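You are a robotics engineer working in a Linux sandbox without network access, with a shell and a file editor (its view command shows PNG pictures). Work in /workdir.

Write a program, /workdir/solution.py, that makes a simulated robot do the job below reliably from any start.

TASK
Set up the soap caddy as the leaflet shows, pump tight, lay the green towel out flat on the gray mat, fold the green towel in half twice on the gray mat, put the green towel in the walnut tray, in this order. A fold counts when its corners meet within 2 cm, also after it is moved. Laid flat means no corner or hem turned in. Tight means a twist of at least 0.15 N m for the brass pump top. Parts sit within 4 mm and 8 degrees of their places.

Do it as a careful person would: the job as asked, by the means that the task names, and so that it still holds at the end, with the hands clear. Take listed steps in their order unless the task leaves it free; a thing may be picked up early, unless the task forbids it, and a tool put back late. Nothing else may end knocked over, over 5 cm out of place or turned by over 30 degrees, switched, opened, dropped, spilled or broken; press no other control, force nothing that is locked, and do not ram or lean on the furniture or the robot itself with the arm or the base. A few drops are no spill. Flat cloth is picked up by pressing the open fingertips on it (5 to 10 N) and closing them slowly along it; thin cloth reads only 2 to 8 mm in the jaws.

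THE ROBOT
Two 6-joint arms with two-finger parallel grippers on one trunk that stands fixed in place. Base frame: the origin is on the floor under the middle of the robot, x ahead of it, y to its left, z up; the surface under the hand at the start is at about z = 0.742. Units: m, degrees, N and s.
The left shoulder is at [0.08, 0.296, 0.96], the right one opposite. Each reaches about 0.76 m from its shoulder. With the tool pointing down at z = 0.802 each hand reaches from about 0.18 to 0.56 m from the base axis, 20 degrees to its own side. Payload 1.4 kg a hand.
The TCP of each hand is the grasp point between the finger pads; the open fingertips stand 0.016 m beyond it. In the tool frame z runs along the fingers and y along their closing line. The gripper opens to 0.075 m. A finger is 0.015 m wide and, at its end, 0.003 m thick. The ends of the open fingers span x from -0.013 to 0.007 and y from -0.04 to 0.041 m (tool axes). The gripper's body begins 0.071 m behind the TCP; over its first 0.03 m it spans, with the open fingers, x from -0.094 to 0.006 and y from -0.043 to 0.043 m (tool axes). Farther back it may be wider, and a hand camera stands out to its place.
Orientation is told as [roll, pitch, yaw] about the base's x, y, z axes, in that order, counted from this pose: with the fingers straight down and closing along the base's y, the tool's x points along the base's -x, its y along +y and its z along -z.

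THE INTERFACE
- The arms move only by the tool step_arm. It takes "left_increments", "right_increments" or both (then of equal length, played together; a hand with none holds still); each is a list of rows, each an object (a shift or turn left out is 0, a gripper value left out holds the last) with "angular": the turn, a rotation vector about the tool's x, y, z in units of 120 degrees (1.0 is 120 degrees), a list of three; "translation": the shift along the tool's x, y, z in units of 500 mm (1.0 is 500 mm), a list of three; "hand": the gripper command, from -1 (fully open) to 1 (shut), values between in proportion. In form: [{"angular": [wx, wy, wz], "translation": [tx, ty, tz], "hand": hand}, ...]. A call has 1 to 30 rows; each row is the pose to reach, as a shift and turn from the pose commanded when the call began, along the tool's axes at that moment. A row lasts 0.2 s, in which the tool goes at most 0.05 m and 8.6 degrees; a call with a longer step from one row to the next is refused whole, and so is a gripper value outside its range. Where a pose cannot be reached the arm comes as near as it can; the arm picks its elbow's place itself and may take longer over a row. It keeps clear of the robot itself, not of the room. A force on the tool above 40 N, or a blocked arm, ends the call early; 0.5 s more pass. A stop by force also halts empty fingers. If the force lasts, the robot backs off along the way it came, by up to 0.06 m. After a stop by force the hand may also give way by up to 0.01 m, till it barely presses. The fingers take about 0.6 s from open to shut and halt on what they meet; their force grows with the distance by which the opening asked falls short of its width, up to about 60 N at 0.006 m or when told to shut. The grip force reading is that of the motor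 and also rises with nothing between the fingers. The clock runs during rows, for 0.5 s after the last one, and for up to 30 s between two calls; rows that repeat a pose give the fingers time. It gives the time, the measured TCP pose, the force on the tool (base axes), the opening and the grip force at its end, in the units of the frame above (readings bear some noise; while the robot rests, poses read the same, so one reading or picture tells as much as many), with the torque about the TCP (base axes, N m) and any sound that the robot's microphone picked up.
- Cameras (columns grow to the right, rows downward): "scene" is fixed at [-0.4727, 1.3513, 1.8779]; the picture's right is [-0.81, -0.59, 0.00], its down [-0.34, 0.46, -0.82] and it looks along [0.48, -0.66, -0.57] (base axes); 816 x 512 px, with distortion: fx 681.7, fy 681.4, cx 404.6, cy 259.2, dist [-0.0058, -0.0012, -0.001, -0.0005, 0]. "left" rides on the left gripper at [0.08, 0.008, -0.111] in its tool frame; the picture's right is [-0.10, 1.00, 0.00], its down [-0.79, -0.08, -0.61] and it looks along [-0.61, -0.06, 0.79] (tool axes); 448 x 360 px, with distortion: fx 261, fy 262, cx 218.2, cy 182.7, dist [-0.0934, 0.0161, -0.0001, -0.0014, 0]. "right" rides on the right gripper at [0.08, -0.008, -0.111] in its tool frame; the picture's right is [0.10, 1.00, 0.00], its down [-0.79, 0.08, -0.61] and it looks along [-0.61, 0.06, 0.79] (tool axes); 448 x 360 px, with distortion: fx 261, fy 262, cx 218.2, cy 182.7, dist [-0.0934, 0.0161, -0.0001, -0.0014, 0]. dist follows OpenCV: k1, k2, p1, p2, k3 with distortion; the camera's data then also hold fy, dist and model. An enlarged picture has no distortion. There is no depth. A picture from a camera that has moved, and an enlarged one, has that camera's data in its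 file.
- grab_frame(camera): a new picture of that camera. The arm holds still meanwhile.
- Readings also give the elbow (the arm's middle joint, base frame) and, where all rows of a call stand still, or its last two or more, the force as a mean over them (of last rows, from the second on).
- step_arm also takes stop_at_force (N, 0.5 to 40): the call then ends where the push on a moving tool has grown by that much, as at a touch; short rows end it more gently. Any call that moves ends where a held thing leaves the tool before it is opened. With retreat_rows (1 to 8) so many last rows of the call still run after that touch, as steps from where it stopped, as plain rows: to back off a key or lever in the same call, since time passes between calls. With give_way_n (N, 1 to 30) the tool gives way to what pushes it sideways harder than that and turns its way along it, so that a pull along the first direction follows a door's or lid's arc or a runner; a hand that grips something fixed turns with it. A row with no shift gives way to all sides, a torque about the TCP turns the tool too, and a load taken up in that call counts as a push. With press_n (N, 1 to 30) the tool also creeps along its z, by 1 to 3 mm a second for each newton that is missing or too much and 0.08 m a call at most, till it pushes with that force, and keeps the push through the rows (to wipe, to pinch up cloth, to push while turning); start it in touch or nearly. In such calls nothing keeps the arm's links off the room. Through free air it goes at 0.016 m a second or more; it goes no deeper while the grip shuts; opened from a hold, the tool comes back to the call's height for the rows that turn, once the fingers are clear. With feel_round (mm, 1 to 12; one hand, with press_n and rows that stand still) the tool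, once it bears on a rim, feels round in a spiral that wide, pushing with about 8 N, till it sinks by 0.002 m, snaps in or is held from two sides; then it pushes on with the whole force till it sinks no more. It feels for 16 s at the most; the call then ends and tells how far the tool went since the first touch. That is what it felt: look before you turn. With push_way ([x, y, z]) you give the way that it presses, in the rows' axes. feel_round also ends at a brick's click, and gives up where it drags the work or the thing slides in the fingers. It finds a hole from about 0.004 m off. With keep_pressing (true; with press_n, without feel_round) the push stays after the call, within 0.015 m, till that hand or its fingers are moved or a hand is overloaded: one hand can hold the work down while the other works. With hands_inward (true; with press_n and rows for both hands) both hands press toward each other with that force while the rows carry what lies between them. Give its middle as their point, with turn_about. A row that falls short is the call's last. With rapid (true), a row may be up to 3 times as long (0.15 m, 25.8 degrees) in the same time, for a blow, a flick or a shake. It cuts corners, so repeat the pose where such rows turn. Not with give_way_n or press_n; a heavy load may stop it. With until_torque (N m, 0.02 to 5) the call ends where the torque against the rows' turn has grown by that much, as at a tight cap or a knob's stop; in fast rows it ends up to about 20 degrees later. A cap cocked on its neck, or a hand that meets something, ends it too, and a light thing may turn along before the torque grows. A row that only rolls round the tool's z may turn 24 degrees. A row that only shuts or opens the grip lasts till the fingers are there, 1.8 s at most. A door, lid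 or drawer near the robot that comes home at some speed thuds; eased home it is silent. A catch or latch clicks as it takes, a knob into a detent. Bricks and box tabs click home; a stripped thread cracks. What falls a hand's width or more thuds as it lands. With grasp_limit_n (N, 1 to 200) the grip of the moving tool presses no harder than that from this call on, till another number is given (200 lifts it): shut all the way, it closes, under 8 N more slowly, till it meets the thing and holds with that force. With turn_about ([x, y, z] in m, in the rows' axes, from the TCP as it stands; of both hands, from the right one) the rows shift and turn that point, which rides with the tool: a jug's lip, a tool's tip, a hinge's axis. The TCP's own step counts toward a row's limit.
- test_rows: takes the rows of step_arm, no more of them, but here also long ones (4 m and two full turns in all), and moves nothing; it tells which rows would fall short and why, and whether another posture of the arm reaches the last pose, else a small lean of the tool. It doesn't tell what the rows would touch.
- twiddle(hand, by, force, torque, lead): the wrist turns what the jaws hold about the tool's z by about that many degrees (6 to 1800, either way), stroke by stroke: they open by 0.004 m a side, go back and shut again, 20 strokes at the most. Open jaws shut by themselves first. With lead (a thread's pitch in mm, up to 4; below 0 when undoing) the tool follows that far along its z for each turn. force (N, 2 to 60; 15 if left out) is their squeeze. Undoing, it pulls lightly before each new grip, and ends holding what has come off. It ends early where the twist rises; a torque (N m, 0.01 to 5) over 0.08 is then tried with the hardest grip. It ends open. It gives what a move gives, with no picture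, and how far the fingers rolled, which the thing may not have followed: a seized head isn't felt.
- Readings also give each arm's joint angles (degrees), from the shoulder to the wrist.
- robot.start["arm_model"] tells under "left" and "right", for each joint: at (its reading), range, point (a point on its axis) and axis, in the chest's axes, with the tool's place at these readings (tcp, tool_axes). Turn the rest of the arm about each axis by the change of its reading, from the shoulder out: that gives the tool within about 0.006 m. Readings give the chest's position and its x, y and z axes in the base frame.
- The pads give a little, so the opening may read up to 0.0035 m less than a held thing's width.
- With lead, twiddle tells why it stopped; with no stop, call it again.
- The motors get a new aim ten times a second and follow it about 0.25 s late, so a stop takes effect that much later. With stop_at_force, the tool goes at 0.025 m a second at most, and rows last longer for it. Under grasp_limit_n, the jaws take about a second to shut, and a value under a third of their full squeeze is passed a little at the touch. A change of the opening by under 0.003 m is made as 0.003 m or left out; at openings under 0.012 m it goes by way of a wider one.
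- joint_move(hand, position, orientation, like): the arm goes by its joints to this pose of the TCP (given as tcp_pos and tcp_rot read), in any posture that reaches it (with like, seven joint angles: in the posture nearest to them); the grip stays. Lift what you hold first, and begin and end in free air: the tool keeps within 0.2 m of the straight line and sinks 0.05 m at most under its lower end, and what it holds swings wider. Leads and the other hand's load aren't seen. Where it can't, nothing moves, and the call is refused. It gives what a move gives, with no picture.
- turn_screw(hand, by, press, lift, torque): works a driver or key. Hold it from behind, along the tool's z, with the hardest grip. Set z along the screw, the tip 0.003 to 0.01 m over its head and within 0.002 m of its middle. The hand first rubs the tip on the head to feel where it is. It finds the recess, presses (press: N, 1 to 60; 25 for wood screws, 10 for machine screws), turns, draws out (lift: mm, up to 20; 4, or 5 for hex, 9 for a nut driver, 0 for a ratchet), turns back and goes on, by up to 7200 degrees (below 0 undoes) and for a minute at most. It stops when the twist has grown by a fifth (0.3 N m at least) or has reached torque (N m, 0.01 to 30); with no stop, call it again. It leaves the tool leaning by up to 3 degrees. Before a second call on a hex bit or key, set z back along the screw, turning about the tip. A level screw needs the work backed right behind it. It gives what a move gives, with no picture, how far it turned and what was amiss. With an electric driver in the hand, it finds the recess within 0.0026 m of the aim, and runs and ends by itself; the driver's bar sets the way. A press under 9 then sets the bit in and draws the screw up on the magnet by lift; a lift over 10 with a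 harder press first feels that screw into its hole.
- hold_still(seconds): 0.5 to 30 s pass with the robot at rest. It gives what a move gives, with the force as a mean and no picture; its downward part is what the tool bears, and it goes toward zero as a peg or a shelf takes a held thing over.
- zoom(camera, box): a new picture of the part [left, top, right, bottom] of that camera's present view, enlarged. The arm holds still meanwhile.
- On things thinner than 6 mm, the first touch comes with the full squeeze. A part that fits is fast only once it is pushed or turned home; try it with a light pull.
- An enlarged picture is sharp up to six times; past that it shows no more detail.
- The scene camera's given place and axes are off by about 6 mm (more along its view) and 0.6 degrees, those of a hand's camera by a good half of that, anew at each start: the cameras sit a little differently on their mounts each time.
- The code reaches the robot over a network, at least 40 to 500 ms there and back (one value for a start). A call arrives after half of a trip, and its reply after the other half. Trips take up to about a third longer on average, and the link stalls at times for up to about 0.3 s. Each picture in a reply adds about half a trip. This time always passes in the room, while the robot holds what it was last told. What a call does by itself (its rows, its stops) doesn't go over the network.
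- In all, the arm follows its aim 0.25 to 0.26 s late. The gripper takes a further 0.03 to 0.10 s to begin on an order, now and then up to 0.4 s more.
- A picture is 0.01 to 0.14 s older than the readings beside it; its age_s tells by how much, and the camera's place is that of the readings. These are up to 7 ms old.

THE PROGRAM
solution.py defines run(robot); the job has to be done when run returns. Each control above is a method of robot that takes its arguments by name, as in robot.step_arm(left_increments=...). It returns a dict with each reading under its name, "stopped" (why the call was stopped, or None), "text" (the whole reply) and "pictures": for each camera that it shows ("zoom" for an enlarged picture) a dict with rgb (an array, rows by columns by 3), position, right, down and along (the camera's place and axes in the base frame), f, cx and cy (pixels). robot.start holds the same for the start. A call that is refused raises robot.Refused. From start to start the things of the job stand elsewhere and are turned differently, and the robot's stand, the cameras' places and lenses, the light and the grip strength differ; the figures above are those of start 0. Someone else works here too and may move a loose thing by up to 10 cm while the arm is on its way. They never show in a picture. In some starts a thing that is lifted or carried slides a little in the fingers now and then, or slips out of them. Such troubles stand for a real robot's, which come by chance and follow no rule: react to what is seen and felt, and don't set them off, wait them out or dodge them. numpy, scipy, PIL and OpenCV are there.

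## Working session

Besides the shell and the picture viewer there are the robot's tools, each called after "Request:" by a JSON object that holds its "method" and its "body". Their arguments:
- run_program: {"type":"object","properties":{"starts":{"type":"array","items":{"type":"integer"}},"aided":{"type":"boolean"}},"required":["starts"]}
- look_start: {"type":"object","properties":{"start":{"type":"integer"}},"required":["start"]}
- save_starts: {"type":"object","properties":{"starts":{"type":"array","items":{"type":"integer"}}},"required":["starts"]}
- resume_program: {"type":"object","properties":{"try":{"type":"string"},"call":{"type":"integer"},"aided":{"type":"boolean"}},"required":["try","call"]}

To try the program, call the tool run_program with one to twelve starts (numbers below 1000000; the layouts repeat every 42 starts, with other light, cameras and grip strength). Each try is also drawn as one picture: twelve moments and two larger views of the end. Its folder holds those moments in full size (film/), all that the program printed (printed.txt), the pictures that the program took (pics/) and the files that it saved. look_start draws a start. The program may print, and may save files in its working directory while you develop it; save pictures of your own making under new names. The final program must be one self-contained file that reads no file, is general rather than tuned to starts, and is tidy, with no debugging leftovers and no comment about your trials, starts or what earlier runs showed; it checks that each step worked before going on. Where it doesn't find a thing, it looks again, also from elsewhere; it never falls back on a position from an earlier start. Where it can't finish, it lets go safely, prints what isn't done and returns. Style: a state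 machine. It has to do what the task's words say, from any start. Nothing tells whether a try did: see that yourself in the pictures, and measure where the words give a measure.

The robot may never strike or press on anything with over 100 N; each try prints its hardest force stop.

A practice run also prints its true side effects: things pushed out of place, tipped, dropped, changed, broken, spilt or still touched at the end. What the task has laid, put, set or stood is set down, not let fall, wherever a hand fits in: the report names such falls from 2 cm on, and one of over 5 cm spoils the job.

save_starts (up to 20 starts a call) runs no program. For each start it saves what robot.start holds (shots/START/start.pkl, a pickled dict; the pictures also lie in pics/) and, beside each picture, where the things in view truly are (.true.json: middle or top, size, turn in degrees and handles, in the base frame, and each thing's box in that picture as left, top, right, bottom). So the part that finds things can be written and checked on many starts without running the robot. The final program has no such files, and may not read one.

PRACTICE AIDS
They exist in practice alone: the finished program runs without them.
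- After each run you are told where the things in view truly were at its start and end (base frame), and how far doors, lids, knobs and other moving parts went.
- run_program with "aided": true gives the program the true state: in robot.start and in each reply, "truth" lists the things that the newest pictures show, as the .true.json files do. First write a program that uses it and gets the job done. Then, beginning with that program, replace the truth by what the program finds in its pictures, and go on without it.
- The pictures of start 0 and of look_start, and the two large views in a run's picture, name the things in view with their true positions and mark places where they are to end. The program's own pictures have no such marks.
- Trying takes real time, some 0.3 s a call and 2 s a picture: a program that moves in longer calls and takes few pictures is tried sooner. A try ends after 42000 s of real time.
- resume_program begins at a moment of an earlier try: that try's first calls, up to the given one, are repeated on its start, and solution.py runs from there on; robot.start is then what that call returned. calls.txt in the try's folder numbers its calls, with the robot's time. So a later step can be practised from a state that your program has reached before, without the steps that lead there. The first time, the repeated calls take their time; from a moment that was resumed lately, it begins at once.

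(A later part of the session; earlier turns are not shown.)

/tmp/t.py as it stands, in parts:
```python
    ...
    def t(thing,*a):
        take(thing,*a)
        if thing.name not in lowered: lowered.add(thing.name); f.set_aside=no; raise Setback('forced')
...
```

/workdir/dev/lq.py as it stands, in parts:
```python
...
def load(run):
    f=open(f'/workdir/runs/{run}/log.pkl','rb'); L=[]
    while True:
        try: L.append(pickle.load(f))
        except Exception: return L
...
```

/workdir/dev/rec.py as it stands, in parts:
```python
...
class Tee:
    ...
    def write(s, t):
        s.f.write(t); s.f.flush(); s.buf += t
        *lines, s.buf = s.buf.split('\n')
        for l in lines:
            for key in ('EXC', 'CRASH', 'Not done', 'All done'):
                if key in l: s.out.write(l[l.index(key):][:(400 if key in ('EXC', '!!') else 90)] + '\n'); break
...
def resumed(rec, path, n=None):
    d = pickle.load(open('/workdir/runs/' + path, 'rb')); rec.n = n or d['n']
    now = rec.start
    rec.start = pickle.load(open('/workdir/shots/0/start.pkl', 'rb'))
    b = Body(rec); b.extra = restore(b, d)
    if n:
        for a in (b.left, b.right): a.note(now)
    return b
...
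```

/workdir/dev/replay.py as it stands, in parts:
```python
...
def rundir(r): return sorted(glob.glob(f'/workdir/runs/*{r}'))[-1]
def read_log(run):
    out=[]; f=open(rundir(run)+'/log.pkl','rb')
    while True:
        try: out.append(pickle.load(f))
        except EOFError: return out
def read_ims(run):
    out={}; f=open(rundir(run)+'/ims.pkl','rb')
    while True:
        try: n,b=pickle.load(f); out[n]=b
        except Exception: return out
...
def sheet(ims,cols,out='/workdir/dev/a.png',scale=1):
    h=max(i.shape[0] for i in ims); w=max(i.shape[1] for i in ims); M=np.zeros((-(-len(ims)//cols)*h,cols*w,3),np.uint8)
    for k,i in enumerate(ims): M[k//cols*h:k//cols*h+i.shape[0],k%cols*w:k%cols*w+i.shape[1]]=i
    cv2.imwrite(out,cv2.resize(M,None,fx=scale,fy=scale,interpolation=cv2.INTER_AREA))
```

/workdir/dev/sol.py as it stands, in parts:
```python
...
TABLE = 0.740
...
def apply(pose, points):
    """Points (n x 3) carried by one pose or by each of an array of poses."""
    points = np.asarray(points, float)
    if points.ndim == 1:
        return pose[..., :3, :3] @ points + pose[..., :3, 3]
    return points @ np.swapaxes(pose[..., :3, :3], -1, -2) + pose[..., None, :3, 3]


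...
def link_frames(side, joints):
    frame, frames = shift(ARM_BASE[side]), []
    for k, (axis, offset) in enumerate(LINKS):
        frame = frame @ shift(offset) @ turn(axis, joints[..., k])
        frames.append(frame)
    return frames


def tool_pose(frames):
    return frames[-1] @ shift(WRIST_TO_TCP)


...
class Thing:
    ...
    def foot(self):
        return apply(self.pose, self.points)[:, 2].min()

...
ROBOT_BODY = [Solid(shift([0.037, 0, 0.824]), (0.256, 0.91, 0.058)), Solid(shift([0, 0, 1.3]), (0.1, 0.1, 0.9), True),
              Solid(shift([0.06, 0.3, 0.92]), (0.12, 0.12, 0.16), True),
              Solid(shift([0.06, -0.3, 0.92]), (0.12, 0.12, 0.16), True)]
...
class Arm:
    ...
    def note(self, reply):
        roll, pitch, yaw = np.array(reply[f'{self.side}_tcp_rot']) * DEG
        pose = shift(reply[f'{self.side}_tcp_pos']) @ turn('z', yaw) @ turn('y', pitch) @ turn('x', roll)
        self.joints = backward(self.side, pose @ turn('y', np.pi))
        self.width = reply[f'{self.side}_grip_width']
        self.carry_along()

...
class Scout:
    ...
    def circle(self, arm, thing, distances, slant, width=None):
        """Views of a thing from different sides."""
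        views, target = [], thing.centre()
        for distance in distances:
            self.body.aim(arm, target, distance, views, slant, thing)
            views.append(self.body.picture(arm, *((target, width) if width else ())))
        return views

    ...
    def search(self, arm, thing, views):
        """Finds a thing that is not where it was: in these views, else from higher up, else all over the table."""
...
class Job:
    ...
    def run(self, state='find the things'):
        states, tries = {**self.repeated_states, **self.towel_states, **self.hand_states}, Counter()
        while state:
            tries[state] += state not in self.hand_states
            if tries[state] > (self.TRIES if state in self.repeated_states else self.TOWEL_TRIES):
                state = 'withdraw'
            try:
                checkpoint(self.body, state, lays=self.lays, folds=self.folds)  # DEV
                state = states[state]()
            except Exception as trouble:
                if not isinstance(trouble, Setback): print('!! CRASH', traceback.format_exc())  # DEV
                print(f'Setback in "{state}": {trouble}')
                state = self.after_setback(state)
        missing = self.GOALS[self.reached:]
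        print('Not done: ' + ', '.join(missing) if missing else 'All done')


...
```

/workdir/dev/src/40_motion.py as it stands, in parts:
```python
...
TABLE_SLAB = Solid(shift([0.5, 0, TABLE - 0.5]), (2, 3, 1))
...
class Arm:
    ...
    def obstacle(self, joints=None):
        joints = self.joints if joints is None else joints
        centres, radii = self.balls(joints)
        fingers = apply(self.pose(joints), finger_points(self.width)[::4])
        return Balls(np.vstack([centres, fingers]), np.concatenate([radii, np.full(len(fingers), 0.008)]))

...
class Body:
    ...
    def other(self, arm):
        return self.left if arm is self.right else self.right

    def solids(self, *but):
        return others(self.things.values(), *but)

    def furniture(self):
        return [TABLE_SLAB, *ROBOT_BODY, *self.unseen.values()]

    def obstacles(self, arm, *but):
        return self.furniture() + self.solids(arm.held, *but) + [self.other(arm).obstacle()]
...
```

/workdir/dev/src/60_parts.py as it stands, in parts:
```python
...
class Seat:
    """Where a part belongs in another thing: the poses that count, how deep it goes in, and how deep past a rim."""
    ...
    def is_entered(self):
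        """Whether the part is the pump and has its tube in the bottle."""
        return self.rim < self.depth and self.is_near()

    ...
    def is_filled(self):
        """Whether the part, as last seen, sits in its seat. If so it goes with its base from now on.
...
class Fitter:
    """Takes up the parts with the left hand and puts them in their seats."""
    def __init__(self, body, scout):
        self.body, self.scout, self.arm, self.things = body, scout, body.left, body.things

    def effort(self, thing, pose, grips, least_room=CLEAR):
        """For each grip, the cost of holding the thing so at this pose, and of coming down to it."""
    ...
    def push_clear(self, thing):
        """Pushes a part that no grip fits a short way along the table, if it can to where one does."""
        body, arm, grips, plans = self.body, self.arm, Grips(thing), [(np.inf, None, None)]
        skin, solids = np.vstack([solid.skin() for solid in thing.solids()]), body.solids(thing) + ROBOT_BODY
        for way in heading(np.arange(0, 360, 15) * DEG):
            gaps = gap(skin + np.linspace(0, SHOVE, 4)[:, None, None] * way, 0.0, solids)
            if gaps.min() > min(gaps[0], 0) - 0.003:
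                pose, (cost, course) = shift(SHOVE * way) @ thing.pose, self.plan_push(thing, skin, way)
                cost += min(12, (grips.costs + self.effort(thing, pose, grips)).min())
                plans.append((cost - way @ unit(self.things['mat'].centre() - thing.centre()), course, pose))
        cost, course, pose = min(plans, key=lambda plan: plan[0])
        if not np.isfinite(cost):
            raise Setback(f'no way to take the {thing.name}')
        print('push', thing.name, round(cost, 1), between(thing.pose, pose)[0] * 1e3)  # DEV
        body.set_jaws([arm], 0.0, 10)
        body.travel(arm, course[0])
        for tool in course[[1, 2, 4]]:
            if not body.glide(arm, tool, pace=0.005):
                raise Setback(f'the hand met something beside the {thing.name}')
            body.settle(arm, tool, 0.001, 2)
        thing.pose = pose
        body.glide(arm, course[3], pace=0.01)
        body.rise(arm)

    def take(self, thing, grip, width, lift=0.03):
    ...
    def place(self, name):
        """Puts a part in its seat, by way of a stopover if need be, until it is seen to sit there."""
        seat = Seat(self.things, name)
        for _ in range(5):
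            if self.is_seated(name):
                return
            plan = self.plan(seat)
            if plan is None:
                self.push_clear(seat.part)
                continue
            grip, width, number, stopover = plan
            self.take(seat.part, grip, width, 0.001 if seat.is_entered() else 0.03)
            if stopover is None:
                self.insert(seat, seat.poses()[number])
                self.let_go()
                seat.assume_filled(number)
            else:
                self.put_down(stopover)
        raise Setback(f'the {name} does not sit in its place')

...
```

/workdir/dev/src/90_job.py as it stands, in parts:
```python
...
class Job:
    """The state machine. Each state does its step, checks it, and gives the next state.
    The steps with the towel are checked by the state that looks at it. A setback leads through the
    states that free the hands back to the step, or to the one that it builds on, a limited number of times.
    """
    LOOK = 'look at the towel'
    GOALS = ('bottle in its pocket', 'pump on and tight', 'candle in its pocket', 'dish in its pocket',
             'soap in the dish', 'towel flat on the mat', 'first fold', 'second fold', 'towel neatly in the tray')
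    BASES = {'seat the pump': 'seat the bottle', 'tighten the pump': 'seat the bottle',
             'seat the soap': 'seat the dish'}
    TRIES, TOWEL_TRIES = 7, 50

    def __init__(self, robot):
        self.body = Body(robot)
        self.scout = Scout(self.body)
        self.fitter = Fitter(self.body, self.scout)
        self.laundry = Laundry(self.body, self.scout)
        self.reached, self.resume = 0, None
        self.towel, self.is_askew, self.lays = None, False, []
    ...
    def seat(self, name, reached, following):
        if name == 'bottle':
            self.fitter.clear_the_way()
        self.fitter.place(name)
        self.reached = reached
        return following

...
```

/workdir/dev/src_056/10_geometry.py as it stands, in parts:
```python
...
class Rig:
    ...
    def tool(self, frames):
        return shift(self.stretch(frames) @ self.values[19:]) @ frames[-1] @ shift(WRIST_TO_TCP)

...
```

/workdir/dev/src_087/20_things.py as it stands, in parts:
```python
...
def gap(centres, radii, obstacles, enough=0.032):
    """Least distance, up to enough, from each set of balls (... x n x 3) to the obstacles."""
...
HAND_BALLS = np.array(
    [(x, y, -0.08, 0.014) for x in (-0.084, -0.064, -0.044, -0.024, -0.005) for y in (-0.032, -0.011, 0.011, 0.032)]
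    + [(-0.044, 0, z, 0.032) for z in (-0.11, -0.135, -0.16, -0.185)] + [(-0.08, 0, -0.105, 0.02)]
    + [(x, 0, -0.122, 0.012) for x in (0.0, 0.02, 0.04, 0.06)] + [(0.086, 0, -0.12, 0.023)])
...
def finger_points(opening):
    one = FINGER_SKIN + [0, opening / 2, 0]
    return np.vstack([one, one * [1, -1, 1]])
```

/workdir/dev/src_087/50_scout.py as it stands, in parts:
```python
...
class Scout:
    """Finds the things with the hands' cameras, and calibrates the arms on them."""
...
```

Request:
{"method": "run_program", "body": {"starts": [498,499,500,501,502,503], "aided": true}}

```text
start 498: the program ran to its end; ended at 670 s after 579 calls; force stops 0; side effects: none; picture: runs/090_start498/film.png
truly, at the start (base frame, m): square soap bottle middle [0.458, 0.564, 0.785], turned -78.0 degrees; votive candle middle [0.304, 0.376, 0.765], turned -90.0 degrees; soap dish middle [0.313, 0.466, 0.749], turned -21.0 degrees; guest soap middle [0.324, 0.317, 0.751], turned -1.0 degrees; brass pump top middle [0.707, 0.431, 0.755], turned -150.0 degrees; green towel middle [0.613, -0.348, 0.759], its own corners [[0.642, -0.263, 0.743], [0.561, -0.337, 0.743], [0.553, -0.39, 0.783], [0.707, -0.274, 0.743]], 34% lying open; gray mat top [0.455, 0.055, 0.742], turned -90.0 degrees; walnut tray top [0.379, -0.308, 0.746], turned -85.0 degrees; walnut tray middle [0.379, -0.308, 0.751], turned -85.0 degrees; pump stand middle [0.499, 0.483, 0.76], turned -90.0 degrees; marble soap caddy middle [0.45, 0.36, 0.751], turned -90.0 degrees
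truly, at the end (base frame, m): square soap bottle middle [0.483, 0.394, 0.793], turned 180.0 degrees; votive candle middle [0.483, 0.322, 0.779], turned -37.0 degrees; soap dish middle [0.418, 0.36, 0.765], turned -90.0 degrees; guest soap middle [0.416, 0.359, 0.776], turned -90.0 degrees; brass pump top middle [0.477, 0.4, 0.838], turned 137.0 degrees; green towel middle [0.613, -0.348, 0.759], its own corners [[0.642, -0.263, 0.743], [0.561, -0.337, 0.743], [0.553, -0.39, 0.783], [0.707, -0.274, 0.743]], 34% lying open; gray mat top [0.455, 0.055, 0.742], turned -90.0 degrees; walnut tray top [0.379, -0.308, 0.746], turned -85.0 degrees; walnut tray middle [0.379, -0.308, 0.751], turned -85.0 degrees; marble soap caddy middle [0.45, 0.36, 0.751], turned -90.0 degrees; pump stand middle [0.499, 0.483, 0.76], turned -90.0 degrees
All done

start 499: the program ran to its end; ended at 703 s after 585 calls; force stops 0; side effects: none; picture: runs/090_start499/film.png
truly, at the start (base frame, m): square soap bottle middle [0.382, 0.474, 0.785], turned -42.0 degrees; votive candle middle [0.285, 0.478, 0.765], turned -137.0 degrees; soap dish middle [0.218, 0.355, 0.749], turned 17.0 degrees; guest soap middle [0.21, 0.214, 0.751], turned -9.0 degrees; brass pump top middle [0.441, 0.374, 0.755], turned 131.0 degrees; green towel middle [0.54, -0.435, 0.761], its own corners [[0.538, -0.345, 0.743], [0.488, -0.442, 0.743], [0.477, -0.514, 0.763], [0.616, -0.349, 0.743]], 33% lying open; gray mat top [0.355, -0.045, 0.742], turned -90.0 degrees; walnut tray top [0.263, -0.415, 0.746], turned -86.0 degrees; pump stand middle [0.399, 0.383, 0.76], turned -90.0 degrees; marble soap caddy middle [0.35, 0.26, 0.751], turned -90.0 degrees; walnut tray middle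 [0.263, -0.415, 0.751], turned -86.0 degrees
truly, at the end (base frame, m): square soap bottle middle [0.383, 0.293, 0.793], turned -90.0 degrees; votive candle middle [0.384, 0.223, 0.779], turned 151.0 degrees; soap dish middle [0.318, 0.26, 0.765], turned -90.0 degrees; guest soap middle [0.318, 0.26, 0.776], turned -88.0 degrees; brass pump top middle [0.391, 0.291, 0.838], turned -16.0 degrees; green towel middle [0.54, -0.435, 0.761], its own corners [[0.538, -0.345, 0.743], [0.488, -0.442, 0.743], [0.477, -0.514, 0.763], [0.616, -0.349, 0.743]], 33% lying open; gray mat top [0.355, -0.045, 0.742], turned -90.0 degrees; walnut tray top [0.263, -0.415, 0.746], turned -86.0 degrees; marble soap caddy middle [0.35, 0.26, 0.751], turned -90.0 degrees; pump stand middle [0.399, 0.376, 0.76], turned -85.0 degrees; walnut tray middle [0.263, -0.415, 0.751], turned -86.0 degrees; soap caddy leaflet middle [0.624, 0.228, 0.873], turned -91.0 degrees
All done

start 500: the program ran to its end; ended at 642 s after 567 calls; force stops 0; side effects: none; picture: runs/090_start500/film.png
truly, at the start (base frame, m): square soap bottle middle [0.649, 0.5, 0.785], turned 161.0 degrees; votive candle middle [0.374, 0.325, 0.765], turned 21.0 degrees; soap dish middle [0.366, 0.411, 0.749], turned 6.0 degrees; guest soap middle [0.369, 0.252, 0.751], turned -4.0 degrees; brass pump top middle [0.443, 0.498, 0.755], turned 91.0 degrees; green towel middle [0.711, -0.374, 0.759], its own corners [[0.702, -0.285, 0.743], [0.655, -0.388, 0.743], [0.688, -0.441, 0.777], [0.753, -0.27, 0.743]], 34% lying open; gray mat top [0.505, 0.005, 0.742], turned -90.0 degrees; walnut tray top [0.463, -0.346, 0.746], turned -85.0 degrees; pump stand middle [0.549, 0.433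, 0.76], turned -90.0 degrees; marble soap caddy middle [0.5, 0.31, 0.751], turned -90.0 degrees; walnut tray middle [0.463, -0.346, 0.751], turned -85.0 degrees
truly, at the end (base frame, m): square soap bottle middle [0.533, 0.344, 0.793], turned -90.0 degrees; votive candle middle [0.533, 0.273, 0.779], turned -65.0 degrees; soap dish middle [0.467, 0.31, 0.765], turned -90.0 degrees; guest soap middle [0.467, 0.309, 0.776], turned -90.0 degrees; brass pump top middle [0.541, 0.349, 0.838], turned 27.0 degrees; green towel middle [0.711, -0.374, 0.759], its own corners [[0.702, -0.285, 0.743], [0.655, -0.388, 0.743], [0.688, -0.441, 0.777], [0.753, -0.27, 0.743]], 34% lying open; gray mat top [0.505, 0.005, 0.742], turned -90.0 degrees; walnut tray top [0.463, -0.346, 0.746], turned -85.0 degrees; walnut tray middle [0.463, -0.346, 0.751], turned -85.0 degrees; marble soap caddy middle [0.5, 0.31, 0.751], turned -90.0 degrees; pump stand middle [0.549, 0.433, 0.76], turned -90.0 degrees
All done

start 501: the program ran to its end; ended at 711 s after 657 calls; force stops 0; side effects: none; picture: runs/090_start501/film.png
truly, at the start (base frame, m): square soap bottle middle [0.229, 0.662, 0.785], turned -5.0 degrees; votive candle middle [0.221, 0.473, 0.765], turned -93.0 degrees; soap dish middle [0.242, 0.585, 0.749], turned -12.0 degrees; guest soap middle [0.21, 0.4, 0.751], turned 13.0 degrees; brass pump top middle [0.505, 0.511, 0.759], turned -128.0 degrees; green towel middle [0.548, -0.214, 0.759], its own corners [[0.513, -0.127, 0.743], [0.497, -0.239, 0.743], [0.525, -0.322, 0.765], [0.603, -0.108, 0.743]], 34% lying open; gray mat top [0.355, 0.155, 0.742], turned -90.0 degrees; walnut tray top [0.32, -0.202, 0.746], turned -85.0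 degrees; marble soap caddy middle [0.35, 0.46, 0.751], turned -90.0 degrees; walnut tray middle [0.32, -0.202, 0.751], turned -85.0 degrees; pump stand middle [0.491, 0.474, 0.76], turned -113.0 degrees
truly, at the end (base frame, m): square soap bottle middle [0.383, 0.494, 0.793], turned -90.0 degrees; votive candle middle [0.384, 0.423, 0.779], turned 147.0 degrees; soap dish middle [0.318, 0.459, 0.765], turned 90.0 degrees; guest soap middle [0.179, 0.377, 0.751], turned 3.0 degrees; brass pump top middle [0.389, 0.501, 0.838], turned 44.0 degrees; green towel middle [0.548, -0.214, 0.759], its own corners [[0.513, -0.127, 0.743], [0.497, -0.239, 0.743], [0.525, -0.322, 0.765], [0.603, -0.108, 0.743]], 34% lying open; gray mat top [0.355, 0.155, 0.742], turned -90.0 degrees; walnut tray top [0.32, -0.202, 0.746], turned -85.0 degrees; walnut tray middle [0.32, -0.202, 0.751], turned -85.0 degrees; marble soap caddy middle [0.35, 0.46, 0.751], turned -90.0 degrees; pump stand middle [0.491, 0.474, 0.76], turned -113.0 degrees; soap caddy leaflet middle [0.699, 0.286, 0.873], turned -95.0 degrees
Not done: soap in the dish

start 502: the program ran to its end; ended at 688 s after 538 calls; force stops 0; side effects: none; picture: runs/090_start502/film.png
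truly, at the start (base frame, m): square soap bottle middle [0.52, 0.462, 0.785], turned 28.0 degrees; votive candle middle [0.385, 0.469, 0.765], turned 168.0 degrees; soap dish middle [0.264, 0.295, 0.749], turned 16.0 degrees; guest soap middle [0.254, 0.218, 0.751], turned -3.0 degrees; brass pump top middle [0.237, 0.395, 0.755], turned -127.0 degrees; green towel middle [0.577, -0.455, 0.76], its own corners [[0.6, -0.363, 0.743], [0.524, -0.439, 0.743], [0.471, -0.552, 0.767], [0.673, -0.39, 0.743]], 37% lying open; gray mat top [0.405, -0.045, 0.742], turned -90.0 degrees; walnut tray top [0.345, -0.434, 0.746], turned -110.0 degrees; pump stand middle [0.449, 0.383, 0.76], turned -90.0 degrees; marble soap caddy middle [0.4, 0.26, 0.751], turned -90.0 degrees; walnut tray middle [0.345, -0.434, 0.751], turned -110.0 degrees
truly, at the end (base frame, m): square soap bottle middle [0.433, 0.294, 0.793], turned 1.0 degrees; votive candle middle [0.434, 0.223, 0.779], turned 119.0 degrees; soap dish middle [0.368, 0.26, 0.765], turned -90.0 degrees; guest soap middle [0.368, 0.26, 0.776], turned -90.0 degrees; brass pump top middle [0.429, 0.302, 0.838], turned 115.0 degrees; green towel middle [0.577, -0.455, 0.76], its own corners [[0.6, -0.363, 0.743], [0.524, -0.439, 0.743], [0.471, -0.552, 0.767], [0.673, -0.39, 0.743]], 37% lying open; gray mat top [0.405, -0.045, 0.742], turned -90.0 degrees; walnut tray top [0.345, -0.434, 0.746], turned -110.0 degrees; marble soap caddy middle [0.4, 0.26, 0.751], turned -90.0 degrees; pump stand middle [0.449, 0.383, 0.76], turned -90.0 degrees; walnut tray middle [0.345, -0.434, 0.751], turned -110.0 degrees
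All done

start 503: the program ran to its end; ended at 716 s after 585 calls; force stops 0; side effects: none; picture: runs/090_start503/film.png
truly, at the start (base frame, m): square soap bottle middle [0.379, 0.39, 0.785], turned -97.0 degrees; votive candle middle [0.36, 0.506, 0.765], turned -40.0 degrees; soap dish middle [0.565, 0.517, 0.749], turned -167.0 degrees; guest soap middle [0.371, 0.276, 0.751], turned 118.0 degrees; brass pump top middle [0.457, 0.52, 0.755], turned -48.0 degrees; green towel middle [0.661, -0.367, 0.76], its own corners [[0.688, -0.281, 0.743], [0.607, -0.356, 0.743], [0.604, -0.403, 0.79], [0.766, -0.302, 0.743]], 32% lying open; gray mat top [0.505, 0.005, 0.742], turned -90.0 degrees; walnut tray top [0.436, -0.376, 0.746], turned -87.0 degrees; marble soap caddy middle [0.5, 0.31, 0.751], turned -90.0 degrees; pump stand middle [0.549, 0.433, 0.76], turned -90.0 degrees; walnut tray middle [0.436, -0.376, 0.751], turned -87.0 degrees
truly, at the end (base frame, m): square soap bottle middle [0.533, 0.344, 0.793], turned -90.0 degrees; votive candle middle [0.533, 0.272, 0.779], turned -61.0 degrees; soap dish middle [0.467, 0.31, 0.765], turned 90.0 degrees; guest soap middle [0.468, 0.31, 0.776], turned 90.0 degrees; brass pump top middle [0.542, 0.344, 0.838], turned 0.0 degrees; green towel middle [0.661, -0.367, 0.76], its own corners [[0.688, -0.281, 0.743], [0.607, -0.356, 0.743], [0.604, -0.403, 0.79], [0.766, -0.302, 0.743]], 32% lying open; gray mat top [0.505, 0.005, 0.742], turned -90.0 degrees; walnut tray top [0.436, -0.376, 0.746], turned -87.0 degrees; walnut tray middle [0.436, -0.376, 0.751], turned -87.0 degrees; marble soap caddy middle [0.5, 0.31, 0.751], turned -90.0 degrees; pump stand middle [0.547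, 0.422, 0.76], turned -91.0 degrees
All done
```

```bash
cd /workdir/runs; for s in 498 499 500 501 502 503; do echo "$s: $(grep -o "push [a-z]* .*\|PUSHED.*\|Setback.*" 090_start$s/out.txt | grep -v forced | sed 's/  */ /g; s/Setback in//; s/PUSHED [a-z]*/->/' | tr '\n' ' ' | cut -c1-1100)"; done
```

```text
498: push bottle 0.1 [ 24.2 -14. 0. ] -> [ 29. -17. 0.]  "seat the pump": no way to take the pump push candle -0.3 [ 0. -28. 0.] -> [ -1. -33. 0.] push dish -0.4 [ 14. -24.2 0. ] -> [ 18. -28. 0.] push soap -0.3 [27. -7.2 0. ] -> [25. -7. 0.] 
499: push bottle -0.6 [ 0. -28. 0.] -> [ 0. -35. 0.] push pump 0.9 [ 7.2 -27. 0. ] -> [ 7. -31. 0.] push candle -0.5 [ 0. -28. 0.] -> [ 0. -35. 0.] push dish 1.3 [ 7.2 -27. 0. ] -> [ 9. -33. 0.]  "seat the dish": the dish has moved push soap 1.0 [ 0. -28. 0.] -> [ 0. -34. 0.]  "seat the soap": the soap slipped out of the jaws 
500: push bottle 4.2 [ 24.2 -14. 0. ] -> [ 29. -13. 0.] push pump -0.2 [ 7.2 -27. 0. ] -> [ 10. -32. 0.] push candle -0.0 [-14. -24.2 0. ] -> [-17. -30. 0.] push dish -0.3 [ 24.2 -14. 0. ] -> [ 26. -18. 0.] push soap -0.6 [ 19.8 -19.8 0. ] -> [ 6. -19. 0.] 
501: push bottle -0.4 [ 19.8 -19.8 0. ] -> [ 24. -16. 0.] push pump 4.9 [-27. 7.2 0. ] -> [-37. 12. 0.] push candle -0.3 [ 0. -28. 0.] -> [ -1. -35. 0.] push dish -0.2 [ 19.8 -19.8 0. ] -> [ 25. -17. 0.] push soap 0.8 [-14. -24.2 0. ] -> [-21. -17. 0.]  "seat the soap": the soap slid in the jaws and was put back  "seat the soap": the soap slid in the jaws and was put back  "seat the soap": the left arm was stopped on its way  "seat the soap": the hand met something over the soap  "seat the soap": the hand met something over the soap  "seat the soap": the hand met something over the soap  "seat the soap": the hand met something over the soap 
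502: push bottle 0.2 [ 14. -24.2 0. ] -> [ 17. -28. 0.] push pump -0.0 [ 0. -28. 0.] -> [-16. -23. 0.] push candle -0.6 [ 0. -28. 0.] -> [ 2. -35. 0.] push dish 1.4 [-27. 7.2 0. ] -> [-29. 7. 0.] push soap 0.4 [-24.2 -14. 0. ] -> [-30. -19. 0.] 
503: push bottle -0.1 [-19.8 -19.8 0. ] -> [-12. -22. 0.] push pump -0.6 [ 7.2 -27. 0. ] -> [ -2. -33. 0.] push candle -0.5 [ 0. -28. 0.] -> [ 1. -37. 0.] push dish 1.4 [ 19.8 -19.8 0. ] -> [ 17. -20. 0.] push soap -0.5 [ 14. -24.2 0. ] -> [ 16. -27. 0.] 
```

```bash
cd /workdir/runs; awk '/push soap/{p=1} p' 090_start501/out.txt | grep -v "^== \(set\|let\|seat the dish\)\|^caddy\|filled" | cut -c1-290 | head -52
```

```text
push soap 0.8 [-14.  -24.2   0. ]
confirm soap 0.54 0.54 [  1.1 -22.1  19. ] [ -6.1   6.9   0.1 -91.7]
PUSHED soap [-21. -17.   0.]
confirm soap 0.51 0.51 [ 1.4  4.9 -3.5] [0.4 0.6 0.1 0.6]
plan soap 3.2 221 True
confirm soap 0.37 [-0.5 -1.1  0.  -2.1]
confirm soap 0.36 [-0.1 -0.   0.   7.3]
 grip 0.0394 SLID 0.14 H 0.35 [ -7.4   2.5 741.5]Setback in "seat the soap": the soap slid in the jaws and was put back
== seat the soap call 530 t=585 cpu=60
confirm soap 0.51 0.51 [ 2.   1.3 10.4] [-3.8  0.6  0.1  4.1]
plan soap 3.3 221 True
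confirm soap 0.34 [-0.8  0.2  0.   9.5]
confirm soap 0.28 [ 0.3  0.1  0.  -7.1]
 grip 0.0391 H 0.11 [-0.7 -0.   1.6]Setback in "seat the soap": forced
Setback in "set down": forced no way
lost soap
== seat the soap call 559 t=617 cpu=62
confirm soap 0.44 0.43 [  2.8 -27.   11.4] [-0.2 -0.8  0.1 13.1]
plan soap 3.3 221 True
confirm soap 0.3 [-0.3  0.8  0.  -7. ]
confirm soap 0.26 [0.1 0.  0.  0.6]
 grip 0.0394 SLID 0.14 H 0.34 [ -21.8  -17.2 -570.5]Setback in "seat the soap": the soap slid in the jaws and was put back
== seat the soap call 583 t=645 cpu=64
confirm soap 0.4 0.39 [   4.2 -176.6   -6.2] [-5.1 -0.8  0.1 22.5]
plan soap 6.0 221 True
   [590] left hand out of reach, approached as far as the arm can: row 5 (row 5: the arm would meet the robot's body; short by 0.006 m and 5.0 degrees)
Setback in "seat the soap": the left arm was stopped on its way
== seat the soap call 597 t=658 cpu=65
confirm soap 0.5 0.49 [  1.   31.9 -11.7] [ 0.5 -0.4  0.   0.8]
plan soap 5.7 221 True
confirm soap 0.25 [-0.4  0.2  0.  13.7]
   [606] left hand out of reach, approached as far as the arm can: row 1 (row 1: the arm would meet the robot's body; short by 0.01 m and 1.0 degrees)
Setback in "seat the soap": the hand met something over the soap
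== seat the soap call 613 t=672 cpu=66
confirm soap 0.48 0.48 [  1.   56.2 -10.3] [-0.1 -0.1  0.   1.1]
plan soap 5.8 221 True
confirm soap 0.24 [-0.1  0.6  0.   7.4]
   [622] left hand out of reach, approached as far as the arm can: row 1 (row 1: the arm would meet the robot's body; short by 0.009 m and 1.0 degrees)
Setback in "seat the soap": the hand met something over the soap
== seat the soap call 629 t=685 cpu=67
confirm soap 0.49 0.48 [ 1.4 27.3 -2.4] [ 0.2 -0.1  0.  -1.9]
plan soap 5.5 221 True
confirm soap 0.25 [-0.6  0.9  0.  -4.8]
   [638] left hand out of reach, approached as far as the arm can: row 1 (row 1: the arm would meet the robot's body; short by 0.008 m and 1.0 degrees)
Setback in "seat the soap": the hand met something over the soap
== seat the soap call 645 t=699 cpu=68
confirm soap 0.5 0.5 [ 1.  30.6 -8.2] [ 0.1 -0.1  0.   0.9]
plan soap 5.5 221 True
confirm soap 0.24 [-0.2  0.7  0.  -4.7]
   [654] left hand out of reach, approached as far as the arm can: row 1 (row 1: the arm would meet the robot's body; short by 0.008 m and 1.0 degrees)
Setback in "seat the soap": the hand met something over the soap
== withdraw call 655 t=708 cpu=68
```

```bash
cd /workdir/dev; python - <<'E'
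from replay import *
run='090_start501'; ims=read_ims(run); L={e[0]:e for e in read_log(run)}
fits={}
f=open(rundir(run)+'/fits.pkl','rb')
while True:
    try: e=pickle.load(f)
    except EOFError: break
    fits.setdefault(e[0],[]).append(e)
out=[]
ns=[n for n in sorted(ims) if 515<n<585 and L[n-1][1]!='zoom' and L[n-1][2]['left_increments'][-1]['hand']>.99 and L[n-1][3]['left_grip_width']>.03]
print(ns)
for n in ns:
    im=cv2.imdecode(ims[n],1)
    for e,c in ((fits[n][0],(0,255,0)),(fits[n][-1],(0,0,255))):
        for u in e[1][0][::2]: cv2.circle(im,tuple(np.round(u).astype(int).tolist()),0,c,-1)
    out.append(im); print([t['centre'] for t in L[n][3]['truth'] if 'guest' in t['name']],L[n-1][3]['left_tcp_pos'])
sheet(out,3)
E
grep -n -A22 "^def evidence" src/30_vision.py; grep -h "SLID" ../runs/0[5-9]*/out.txt | grep -o "grip [0-9.]*.\{0,40\}SLID [-0-9.]* H [0-9.]* \[[^]]*\]" | sed 's/  */ /g' | tail -24
```

```text
[520, 545, 573]
[[0.188, 0.379, 0.779]] [0.1941, 0.3824, 0.7967]
[[0.189, 0.38, 0.779]] [0.1895, 0.3845, 0.7984]
[[0.19, 0.38, 0.78]] [0.1871, 0.3836, 0.7966]
224:def evidence(views, thing, pose, solids, offsets=np.zeros((1, 3))):
225-    """How well the pictures bear out the thing at each offset of the pose: about 0 to 1."""
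226-    sums, counts = zip(*(view.match(thing, pose, offsets, solids) for view in views))
227-    return sum(sums) / (sum(counts) + 15)
228-
229-
230-def best_pose(views, thing, poses, solids, span, step, plane=np.eye(3)[:2]):
231-    """The best of these poses, each tried at offsets up to span in a plane, and its evidence."""
232-    ticks = np.arange(-round(span / step), round(span / step) + 1) * step
233-    offsets = np.stack(grid(ticks, ticks), -1) @ plane
234-    scores = np.array([evidence(views, thing, pose, solids, offsets) for pose in poses])
235-    which, where = np.unravel_index(scores.argmax(), scores.shape)
236-    return shift(offsets[where]) @ poses[which], scores.max()
237-
238-
239-def ranked(tries):
240-    return sorted(tries, key=lambda pair: -pair[1])
241-
242-
243-class Chart:
244-    """A grid on a level plane, onto which pictures are laid."""
245-
246-    def __init__(self, low, high, height, cell):
grip 0.0406 H 0.56 [ 0. -0.2 2.6] B 0.69 2 SLID 0.33 H 0.64 [-1.1 7.3 26.5]
grip 0.0286 SLID 0.32 H 0.51 [ -0.1 1. -99.5]
grip 0.0288 H 0.57 [ 0.1 0. 17.8] B 0.19 1 SLID 0.33 H 0.65 [-4.8 8.9 97.1]
grip 0.0411 H 0.46 [-0.9 -0.5 17.6] B 0.75 4 SLID 0.42 H 0.58 [ -19.4 2.4 -337.2]
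grip 0.0413 SLID 0.48 H 0.7 [ 3.1 -3.3 9.6]
grip 0.0551 SLID 0.09 H 0.3 [ -14.2 -1.4 -338.5]
grip 0.0458 SLID 0.32 H 0.49 [ 3.6 0.9 329.4]
grip 0.0547 H 0.14 [ 0.4 -0. 1.9] SLID 0.1 H 0.27 [ -1.1 17.6 -81.8]
grip 0.0473 SLID 0.38 H 0.54 [ 1.4 8.2 297.5]
grip 0.0543 H 0.15 [ 0.1 -0.1 1.4] SLID 0.21 H 0.37 [ 2.6 -1.6 -68. ]
grip 0.04 H 0.1 [-0.6 -0.5 0. ] SLID 0.11 H 0.26 [ 7.9 -6.8 209.9]
grip 0.041 SLID 0.21 H 0.63 [ 4.3 26.4 -95.6]
grip 0.0499 SLID 0.12 H 0.46 [ 7.2 -28.3 566.9]
grip 0.0498 SLID 0.14 H 0.58 [ 5.4 -29.5 559.1]
grip 0.0288 SLID 0.32 H 0.47 [ -1.4 -1.2 -10.2]
grip 0.0408 SLID 0.25 H 0.72 [ 2.3 25.9 64.4]
grip 0.0498 SLID 0.14 H 0.48 [ 2.2 17.8 8.6]
grip 0.0409 SLID 0.2 H 0.61 [ 2.1 23. 106.1]
grip 0.0286 SLID 0.26 H 0.54 [ 3. -0.6 -15.4]
grip 0.0394 SLID 0.22 H 0.41 [ -4.7 1.2 378.1]
grip 0.0501 SLID 0.25 H 0.49 [ 10.5 7.6 -13. ]
grip 0.0394 SLID 0.14 H 0.35 [ -7.4 2.5 741.5]
grip 0.0394 SLID 0.14 H 0.34 [ -21.8 -17.2 -570.5]
grip 0.0288 SLID 0.42 H 0.58 [ 11.5 -4.3 197.1]
```

View /workdir/dev/a.png

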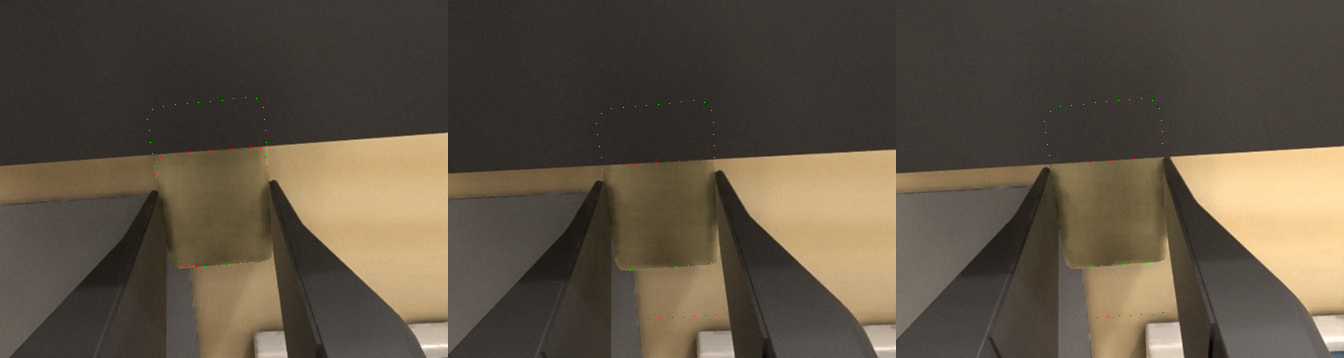

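```bash
cd /workdir/dev; grep -n "ROBOT_BODY" src/*.py | cut -c1-170; grep -n -A14 "def shows" src/30_vision.py; grep -n -A20 "def hides" src/20_things.py; grep -n -A6 "^ROBOT_BODY" src/20_things.py; grep -n "shows(" src/*.py | cut -c1-160
```

```text
src/20_things.py:237:ROBOT_BODY = [Solid(shift([0.037, 0, 0.824]), (0.256, 0.91, 0.058)), Solid(shift([0, 0, 1.3]), (0.1, 0.1, 0.9), True),
src/30_vision.py:420:        pose, score = scan([view], thing, [thing.centre()], yaws, ROBOT_BODY)
src/40_motion.py:128:        return [TABLE_SLAB, *ROBOT_BODY, *self.unseen.values()]
src/40_motion.py:310:        screens = [solid for solid in self.solids(subject) + ROBOT_BODY if solid.distance(target) > 0.015]
src/50_scout.py:17:        tries.append(scan([view], thing, middles, np.arange(0, 360, 10) * DEG, ROBOT_BODY))
src/50_scout.py:49:        solids = self.body.solids(thing) + ROBOT_BODY
src/50_scout.py:157:        solids = self.body.solids(thing) + ROBOT_BODY
src/60_parts.py:191:        skin, solids = np.vstack([solid.skin() for solid in thing.solids()]), body.solids(thing) + ROBOT_BODY
src/70_cloth.py:174:        return Patch(views, around, self.body.solids(tray) + ROBOT_BODY, layers, reach)
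127:    def shows(self, points, solids=()):
128-        return (sample(self.free, self.project(points)) > 0.99) & self.in_sight(points, solids)
129-
130-    def share_of(self, thing, solids):
131-        """How much of the thing's outline this view shows."""
132-        seen = self.shows(self.outline(thing, thing.pose)[0], solids)
133-        return seen.sum() / (len(seen) + 1)
134-
135-    def outline(self, thing, pose, spacing=5):
136-        """Points on the thing's outline and rims: places, outward directions in the picture, pieces.
137-
138-        Rim points have the piece number -1.
139-        """
140-        places, outwards, numbers, hulls = [np.zeros((0, 3))], [np.zeros((0, 2))], [np.zeros(0, int)], []
141-        for number, piece in enumerate(thing.pieces):
67:    def hides(self, eye, points, margin=0.001):
68-        back = inverse(self.pose)
69-        start = apply(back, eye)
70-        way = apply(back, points) - start + 1e-12
71-        first, second = (-self.half - margin - start) / way, (self.half + margin - start) / way
72-        enter, leave = np.minimum(first, second).max(-1), np.maximum(first, second).min(-1)
73-        return (enter < leave) & (leave > 0) & (enter < 1 - 0.004 / norm(way))
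74-
75-
76-class Balls:
77-    """A cluster of balls as an obstacle."""
78-
79-    def __init__(self, centres, radii):
80-        self.centres, self.radii = centres, radii
81-
82-    def bounds(self):
83-        return self.centres.min(0) - self.radii.max(), self.centres.max(0) + self.radii.max()
84-
85-    def distance(self, points):
86-        return (cdist(points.reshape(-1, 3), self.centres) - self.radii).min(-1).reshape(points.shape[:-1])
87-
237:ROBOT_BODY = [Solid(shift([0.037, 0, 0.824]), (0.256, 0.91, 0.058)), Solid(shift([0, 0, 1.3]), (0.1, 0.1, 0.9), True),
238-              Solid(shift([0.06, 0.3, 0.92]), (0.12, 0.12, 0.16), True),
239-              Solid(shift([0.06, -0.3, 0.92]), (0.12, 0.12, 0.16), True)]
240-
241-
242-def finger_points(opening):
243-    one = FINGER_SKIN + [0, opening / 2, 0]
src/30_vision.py:127:    def shows(self, points, solids=()):
src/30_vision.py:132:        seen = self.shows(self.outline(thing, thing.pose)[0], solids)
src/30_vision.py:182:        seen = self.shows(places, solids)
src/30_vision.py:262:            seen = view.shows(self.points, solids)
src/30_vision.py:423:            seen = view.shows(places)
src/30_vision.py:458:        near = sorted((v for v in views if v.shows(spot[None], solids)[0]), key=lambda v: norm(v.eye - spot) / v.focal)
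src/70_cloth.py:120:            within = cv2.erode(self.mask * view.shows(self.chart.points, self.solids), disc(8 + 2 * folds)) > 0
src/70_cloth.py:142:            seen = view.shows(strip, self.solids).all(1)
```

```bash
cd /workdir/dev; grep -n -A4 "^def others" src/*.py | cut -c1-170; grep -n -A9 "def in_sight" src/30_vision.py; grep -n "others(\|furniture()\|\.solids(" src/*.py | grep -v "# DEV" | cut -c1-175
```

```text
src/30_vision.py:219:def others(things, *but):
src/30_vision.py-220-    """The solids of all things that are known, but for the given ones."""
src/30_vision.py-221-    return [solid for thing in things if thing not in but for solid in thing.solids()]
src/30_vision.py-222-
src/30_vision.py-223-
121:    def in_sight(self, points, solids):
122-        seen = np.ones(points.shape[:-1], bool)
123-        for solid in solids:
124-            seen &= ~solid.hides(self.eye, points)
125-        return seen
126-
127-    def shows(self, points, solids=()):
128-        return (sample(self.free, self.project(points)) > 0.99) & self.in_sight(points, solids)
129-
130-    def share_of(self, thing, solids):
src/30_vision.py:219:def others(things, *but):
src/30_vision.py:221:    return [solid for thing in things if thing not in but for solid in thing.solids()]
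src/30_vision.py:347:            marks = [(view, thing, *view.edge_marks(thing, reach, others(self.scenery, thing))[:3])
src/30_vision.py:450:    solids = others(scenery, thing)
src/40_motion.py:78:        load = [solid.skin() for solid in self.held.solids(self.grasp)] if self.held else []
src/40_motion.py:125:        return others(self.things.values(), *but)
src/40_motion.py:131:        return self.furniture() + self.solids(arm.held, *but) + [self.other(arm).obstacle()]
src/40_motion.py:310:        screens = [solid for solid in self.solids(subject) + ROBOT_BODY if solid.distance(target) > 0.015]
src/50_scout.py:49:        solids = self.body.solids(thing) + ROBOT_BODY
src/50_scout.py:105:        pose, score = best_pose(views, spout, poses, self.body.solids(pump) + pump.solids()[:2], 0, 1)
src/50_scout.py:134:        return pose, evidence(views, thing, pose, self.body.solids(thing))[0]
src/50_scout.py:138:        solids = self.body.solids(thing)
src/50_scout.py:157:        solids = self.body.solids(thing) + ROBOT_BODY
src/50_scout.py:199:        scores = {name: best_pose(views, part, [part.pose], self.body.solids(part), 0.002, 0.001)[1]
src/60_parts.py:139:        spot = spots[gap(spots[:, None], 0.0, self.body.solids(thing), 0.08).argmax()]
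src/60_parts.py:191:        skin, solids = np.vstack([solid.skin() for solid in thing.solids()]), body.solids(thing) + ROBOT_BODY
src/60_parts.py:271:            start = best_pose([view], thing, poses, self.body.solids(thing), span, span / 12, plane)[0]
src/60_parts.py:281:        view, solids = self.body.picture(arm, thing.centre(), 0.13), self.body.solids(thing)
src/70_cloth.py:174:        return Patch(views, around, self.body.solids(tray) + ROBOT_BODY, layers, reach)
src/70_cloth.py:201:        costs[gap(swept, 0.0, self.body.things['tray'].solids()) < 0.013] = np.inf
```

```bash
cd /workdir/dev; grep -c "furniture" src/*.py | grep -v ":0"; python - <<'E'
def sub(f,a,b,n=1):
    s=open(f).read(); assert s.count(a)==n,(f,a,s.count(a)); open(f,'w').write(s.replace(a,b))
P='src/60_parts.py'
sub('src/30_vision.py','''    """The solids of all things that are known, but for the given ones."""
    return [solid for thing in things if thing not in but for solid in thing.solids()]''','''    """The solids of the robot's body and of all things that are known, but for the given ones."""
    return ROBOT_BODY + [solid for thing in things if thing not in but for solid in thing.solids()]''')
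sub('src/40_motion.py',' + ROBOT_BODY','')
sub('src/40_motion.py','''    def furniture(self):
        return [TABLE_SLAB, *ROBOT_BODY, *self.unseen.values()]

''','')
sub('src/40_motion.py','self.furniture() + self.solids(arm.held, *but) + [self.other(arm).obstacle()]','[TABLE_SLAB, *self.unseen.values(), *self.solids(arm.held, *but), self.other(arm).obstacle()]')
sub('src/50_scout.py',' + ROBOT_BODY','',2)
sub('src/70_cloth.py',' + ROBOT_BODY','')
sub(P,' + ROBOT_BODY','')
sub(P,'''        self.body, self.scout, self.arm, self.things = body, scout, body.left, body.things
''','''        self.body, self.scout, self.arm, self.things = body, scout, body.left, body.things
        self.failed_takes = 0
''')
sub(P,'''            if plan is None:
                self.push_clear(seat.part)
                continue
            grip, width, number, stopover = plan
            self.take(seat.part, grip, width, 0.001 if seat.is_entered() else 0.03)
''','''            if plan is None or (self.failed_takes > 1 and seat.part.foot() < TABLE + 0.005):
                self.failed_takes = 0
                self.push_clear(seat.part)
                continue
            grip, width, number, stopover = plan
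            self.failed_takes += 1
            self.take(seat.part, grip, width, 0.001 if seat.is_entered() else 0.03)
            self.failed_takes = 0
''')
sub(P,'''"""Pushes a part that no grip fits a short way along the table, if it can to where one does."""''','''"""Pushes a part that is hard to take a short way along the table, toward where a grip fits well."""''')
sub('src/90_job.py','TRIES, TOWEL_TRIES = 7, 50','TRIES, TOWEL_TRIES = 10, 50')
E
sed -n 1,200p src/60_parts.py | grep -n "range(5)" ; cat > t_res.py <<'E'
def main(rec):
    b=resumed(rec,'090_start501/cp_583.pkl',583)
    job=Job(rec); job.body=b; job.scout=Scout(b); job.fitter=Fitter(b,job.scout)
    for n in ('bottle','pump','candle','dish'): Seat(b.things,n).is_filled()
    job.repeated_states['find the tray']=lambda:'withdraw'; job.GOALS=job.GOALS[:5]
    job.run('seat the soap')
E
sh mk.sh t_res.py
```

```text
src/40_motion.py:2
```

Request:
{"method": "resume_program", "body": {"try": "090_start501", "call": 583, "aided": true}}

```text
start 501: the program ran to its end; ended at 814 s after 167 calls; force stops 0; side effects: none; picture: runs/091_start501/film.png
truly, at the start (base frame, m): square soap bottle middle [0.229, 0.662, 0.785], turned -5.0 degrees; votive candle middle [0.221, 0.473, 0.765], turned -93.0 degrees; soap dish middle [0.242, 0.585, 0.749], turned -12.0 degrees; guest soap middle [0.21, 0.4, 0.751], turned 13.0 degrees; brass pump top middle [0.505, 0.511, 0.759], turned -128.0 degrees; green towel middle [0.548, -0.214, 0.759], its own corners [[0.513, -0.127, 0.743], [0.497, -0.239, 0.743], [0.525, -0.322, 0.765], [0.603, -0.108, 0.743]], 34% lying open; gray mat top [0.355, 0.155, 0.742], turned -90.0 degrees; walnut tray top [0.32, -0.202, 0.746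], turned -85.0 degrees; marble soap caddy middle [0.35, 0.46, 0.751], turned -90.0 degrees; walnut tray middle [0.32, -0.202, 0.751], turned -85.0 degrees; pump stand middle [0.491, 0.474, 0.76], turned -113.0 degrees
truly, at the end (base frame, m): square soap bottle middle [0.383, 0.494, 0.793], turned -90.0 degrees; votive candle middle [0.384, 0.423, 0.779], turned 147.0 degrees; soap dish middle [0.318, 0.459, 0.765], turned 90.0 degrees; guest soap middle [0.179, 0.377, 0.751], turned 3.0 degrees; brass pump top middle [0.389, 0.501, 0.838], turned 44.0 degrees; green towel middle [0.548, -0.214, 0.759], its own corners [[0.513, -0.127, 0.743], [0.497, -0.239, 0.743], [0.525, -0.322, 0.765], [0.603, -0.108, 0.743]], 34% lying open; gray mat top [0.355, 0.155, 0.742], turned -90.0 degrees; walnut tray top [0.32, -0.202, 0.746], turned -85.0 degrees; walnut tray middle [0.32, -0.202, 0.751], turned -85.0 degrees; marble soap caddy middle [0.35, 0.46, 0.751], turned -90.0 degrees; pump stand middle [0.491, 0.474, 0.76], turned -113.0 degrees; soap caddy leaflet middle [0.699, 0.286, 0.873], turned -95.0 degrees
Not done: soap in the dish
```

```bash
cd /workdir/dev; grep "plan\|Setback\|push\|grip \|reach" ../runs/091_start501/out.txt | cut -c1-150 | head -9; cat > sb.py <<'E'
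from replay import *
import re
job=Job(SimpleNamespace(start=pickle.load(open('/workdir/shots/0/start.pkl','rb')))); b=job.body; arm=b.left
rows=[]
for d in sorted(glob.glob('/workdir/runs/0[5-9]*')):
    run=os.path.basename(d)
    if run<'057' or not os.path.exists(d+'/out.txt'): continue
    s=open(d+'/out.txt').read(); m=re.search(r'== find the tray call (\d+)',s); end=int(m.group(1)) if m else 9999
    if 'seat the' not in s: continue
    best=None
    for n,name,kw,r in read_log(run):
        if name!='step_arm' or n>end or r['left_tcp_pos'][0]>.3 and 'meet the robot' not in r['text']: continue
        arm.note(r); fr=link_frames('left',arm.joints); tool=tool_pose(fr)
        f=float(gap(apply(tool,finger_points(arm.width)),0.,ROBOT_BODY,.1))*1e3; h=float(gap(apply(tool,HAND_BALLS[:,:3]),HAND_BALLS[:,3],ROBOT_BODY,.1))*1e3
        e=(round(min(f,h),1),round(f,1),round(h,1),run,n,(tool[:3,3]*1e3).round().tolist())
        if 'meet the robot' in r['text']: print('MEET',e)
        elif best is None or e<best: best=e
    if best: rows.append(best)
for e in sorted(rows)[:8]: print(e)
E
python sb.py | tail -22; grep -n -A5 "^HAND_BALLS" src/20_things.py
```

```text
plan soap 6.1 221 True
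   [590] left hand out of reach, approached as far as the arm can: row 5 (row 5: the arm would meet the robot's body; short by 0.004 m and 3.0 degrees
Setback in "seat the soap": the left arm was stopped on its way
plan soap 5.4 221 True
   [606] left hand out of reach, approached as far as the arm can: row 1 (row 1: the arm would meet the robot's body; short by 0.01 m and 1.0 degrees)
Setback in "seat the soap": the hand met something over the soap
plan soap 5.4 221 True
push soap 1.5 [ 14.  -24.2   0. ]
   [622] left hand out of reach, approached as far as the arm can: row 1 (row 1: the arm would meet the robot's body; short by 0.004 m and 1.0 degrees
MEET (-0.6, -0.6, 16.2, '090_start501', 606, [176.0, 379.0, 829.0])
MEET (-0.6, -0.6, 16.4, '090_start501', 622, [176.0, 379.0, 828.0])
MEET (0.2, 0.2, 15.8, '090_start501', 638, [177.0, 378.0, 828.0])
MEET (-0.1, -0.1, 16.1, '090_start501', 654, [177.0, 379.0, 828.0])
MEET (3.1, 3.1, 13.1, '091_start501', 590, [181.0, 377.0, 829.0])
MEET (-0.0, -0.0, 17.0, '091_start501', 606, [177.0, 379.0, 829.0])
MEET (-0.4, -0.4, 40.6, '091_start501', 622, [174.0, 414.0, 821.0])
MEET (2.4, 2.4, 17.6, '091_start501', 639, [180.0, 379.0, 818.0])
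MEET (-0.5, -0.5, 16.0, '091_start501', 655, [177.0, 379.0, 829.0])
MEET (0.4, 0.4, 39.1, '091_start501', 671, [175.0, 413.0, 818.0])
MEET (0.8, 0.8, 17.2, '091_start501', 688, [178.0, 380.0, 816.0])
MEET (-1.3, -1.3, 14.9, '091_start501', 704, [176.0, 377.0, 829.0])
MEET (-0.0, -0.0, 39.2, '091_start501', 720, [174.0, 414.0, 819.0])
MEET (2.3, 2.3, 18.1, '091_start501', 737, [179.0, 381.0, 826.0])
(-1.1, -1.1, 14.8, '091_start501', 702, [176.0, 377.0, 829.0])
(-0.5, -0.5, 16.5, '090_start501', 620, [176.0, 378.0, 828.0])
(6.0, 6.0, 14.7, '090_start502', 162, [223.0, 382.0, 823.0])
(8.1, 72.9, 8.1, '082_start422', 251, [262.0, 352.0, 762.0])
(10.2, 10.2, 19.7, '090_start499', 420, [195.0, 390.0, 823.0])
(10.7, 28.2, 10.7, '082_start420', 194, [203.0, 343.0, 797.0])
(11.0, 57.8, 11.0, '057_start79', 409, [234.0, 363.0, 761.0])
(11.4, 65.2, 11.4, '083_start454', 246, [254.0, 248.0, 764.0])
230:HAND_BALLS = np.array(
231-    [(x, y, -0.08, 0.014) for x in (-0.084, -0.064, -0.044, -0.024, -0.005) for y in (-0.032, -0.011, 0.011, 0.032)]
232-    + [(-0.044, 0, z, 0.032) for z in (-0.11, -0.135, -0.16, -0.185)] + [(-0.08, 0, -0.105, 0.02)]
233-    + [(x, 0, -0.122, 0.012) for x in (0.0, 0.02, 0.04, 0.06)] + [(0.086, 0, -0.12, 0.023)])
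234-ARM_BALLS = {1: [(0, 0, z, 0.045) for z in (0.07, 0.14, 0.2)],
235-             2: [(0, 0, 0, 0.055)] + [(-0.06, 0, z, 0.042) for z in (0.04, 0.09, 0.14, 0.19, 0.245)],
```

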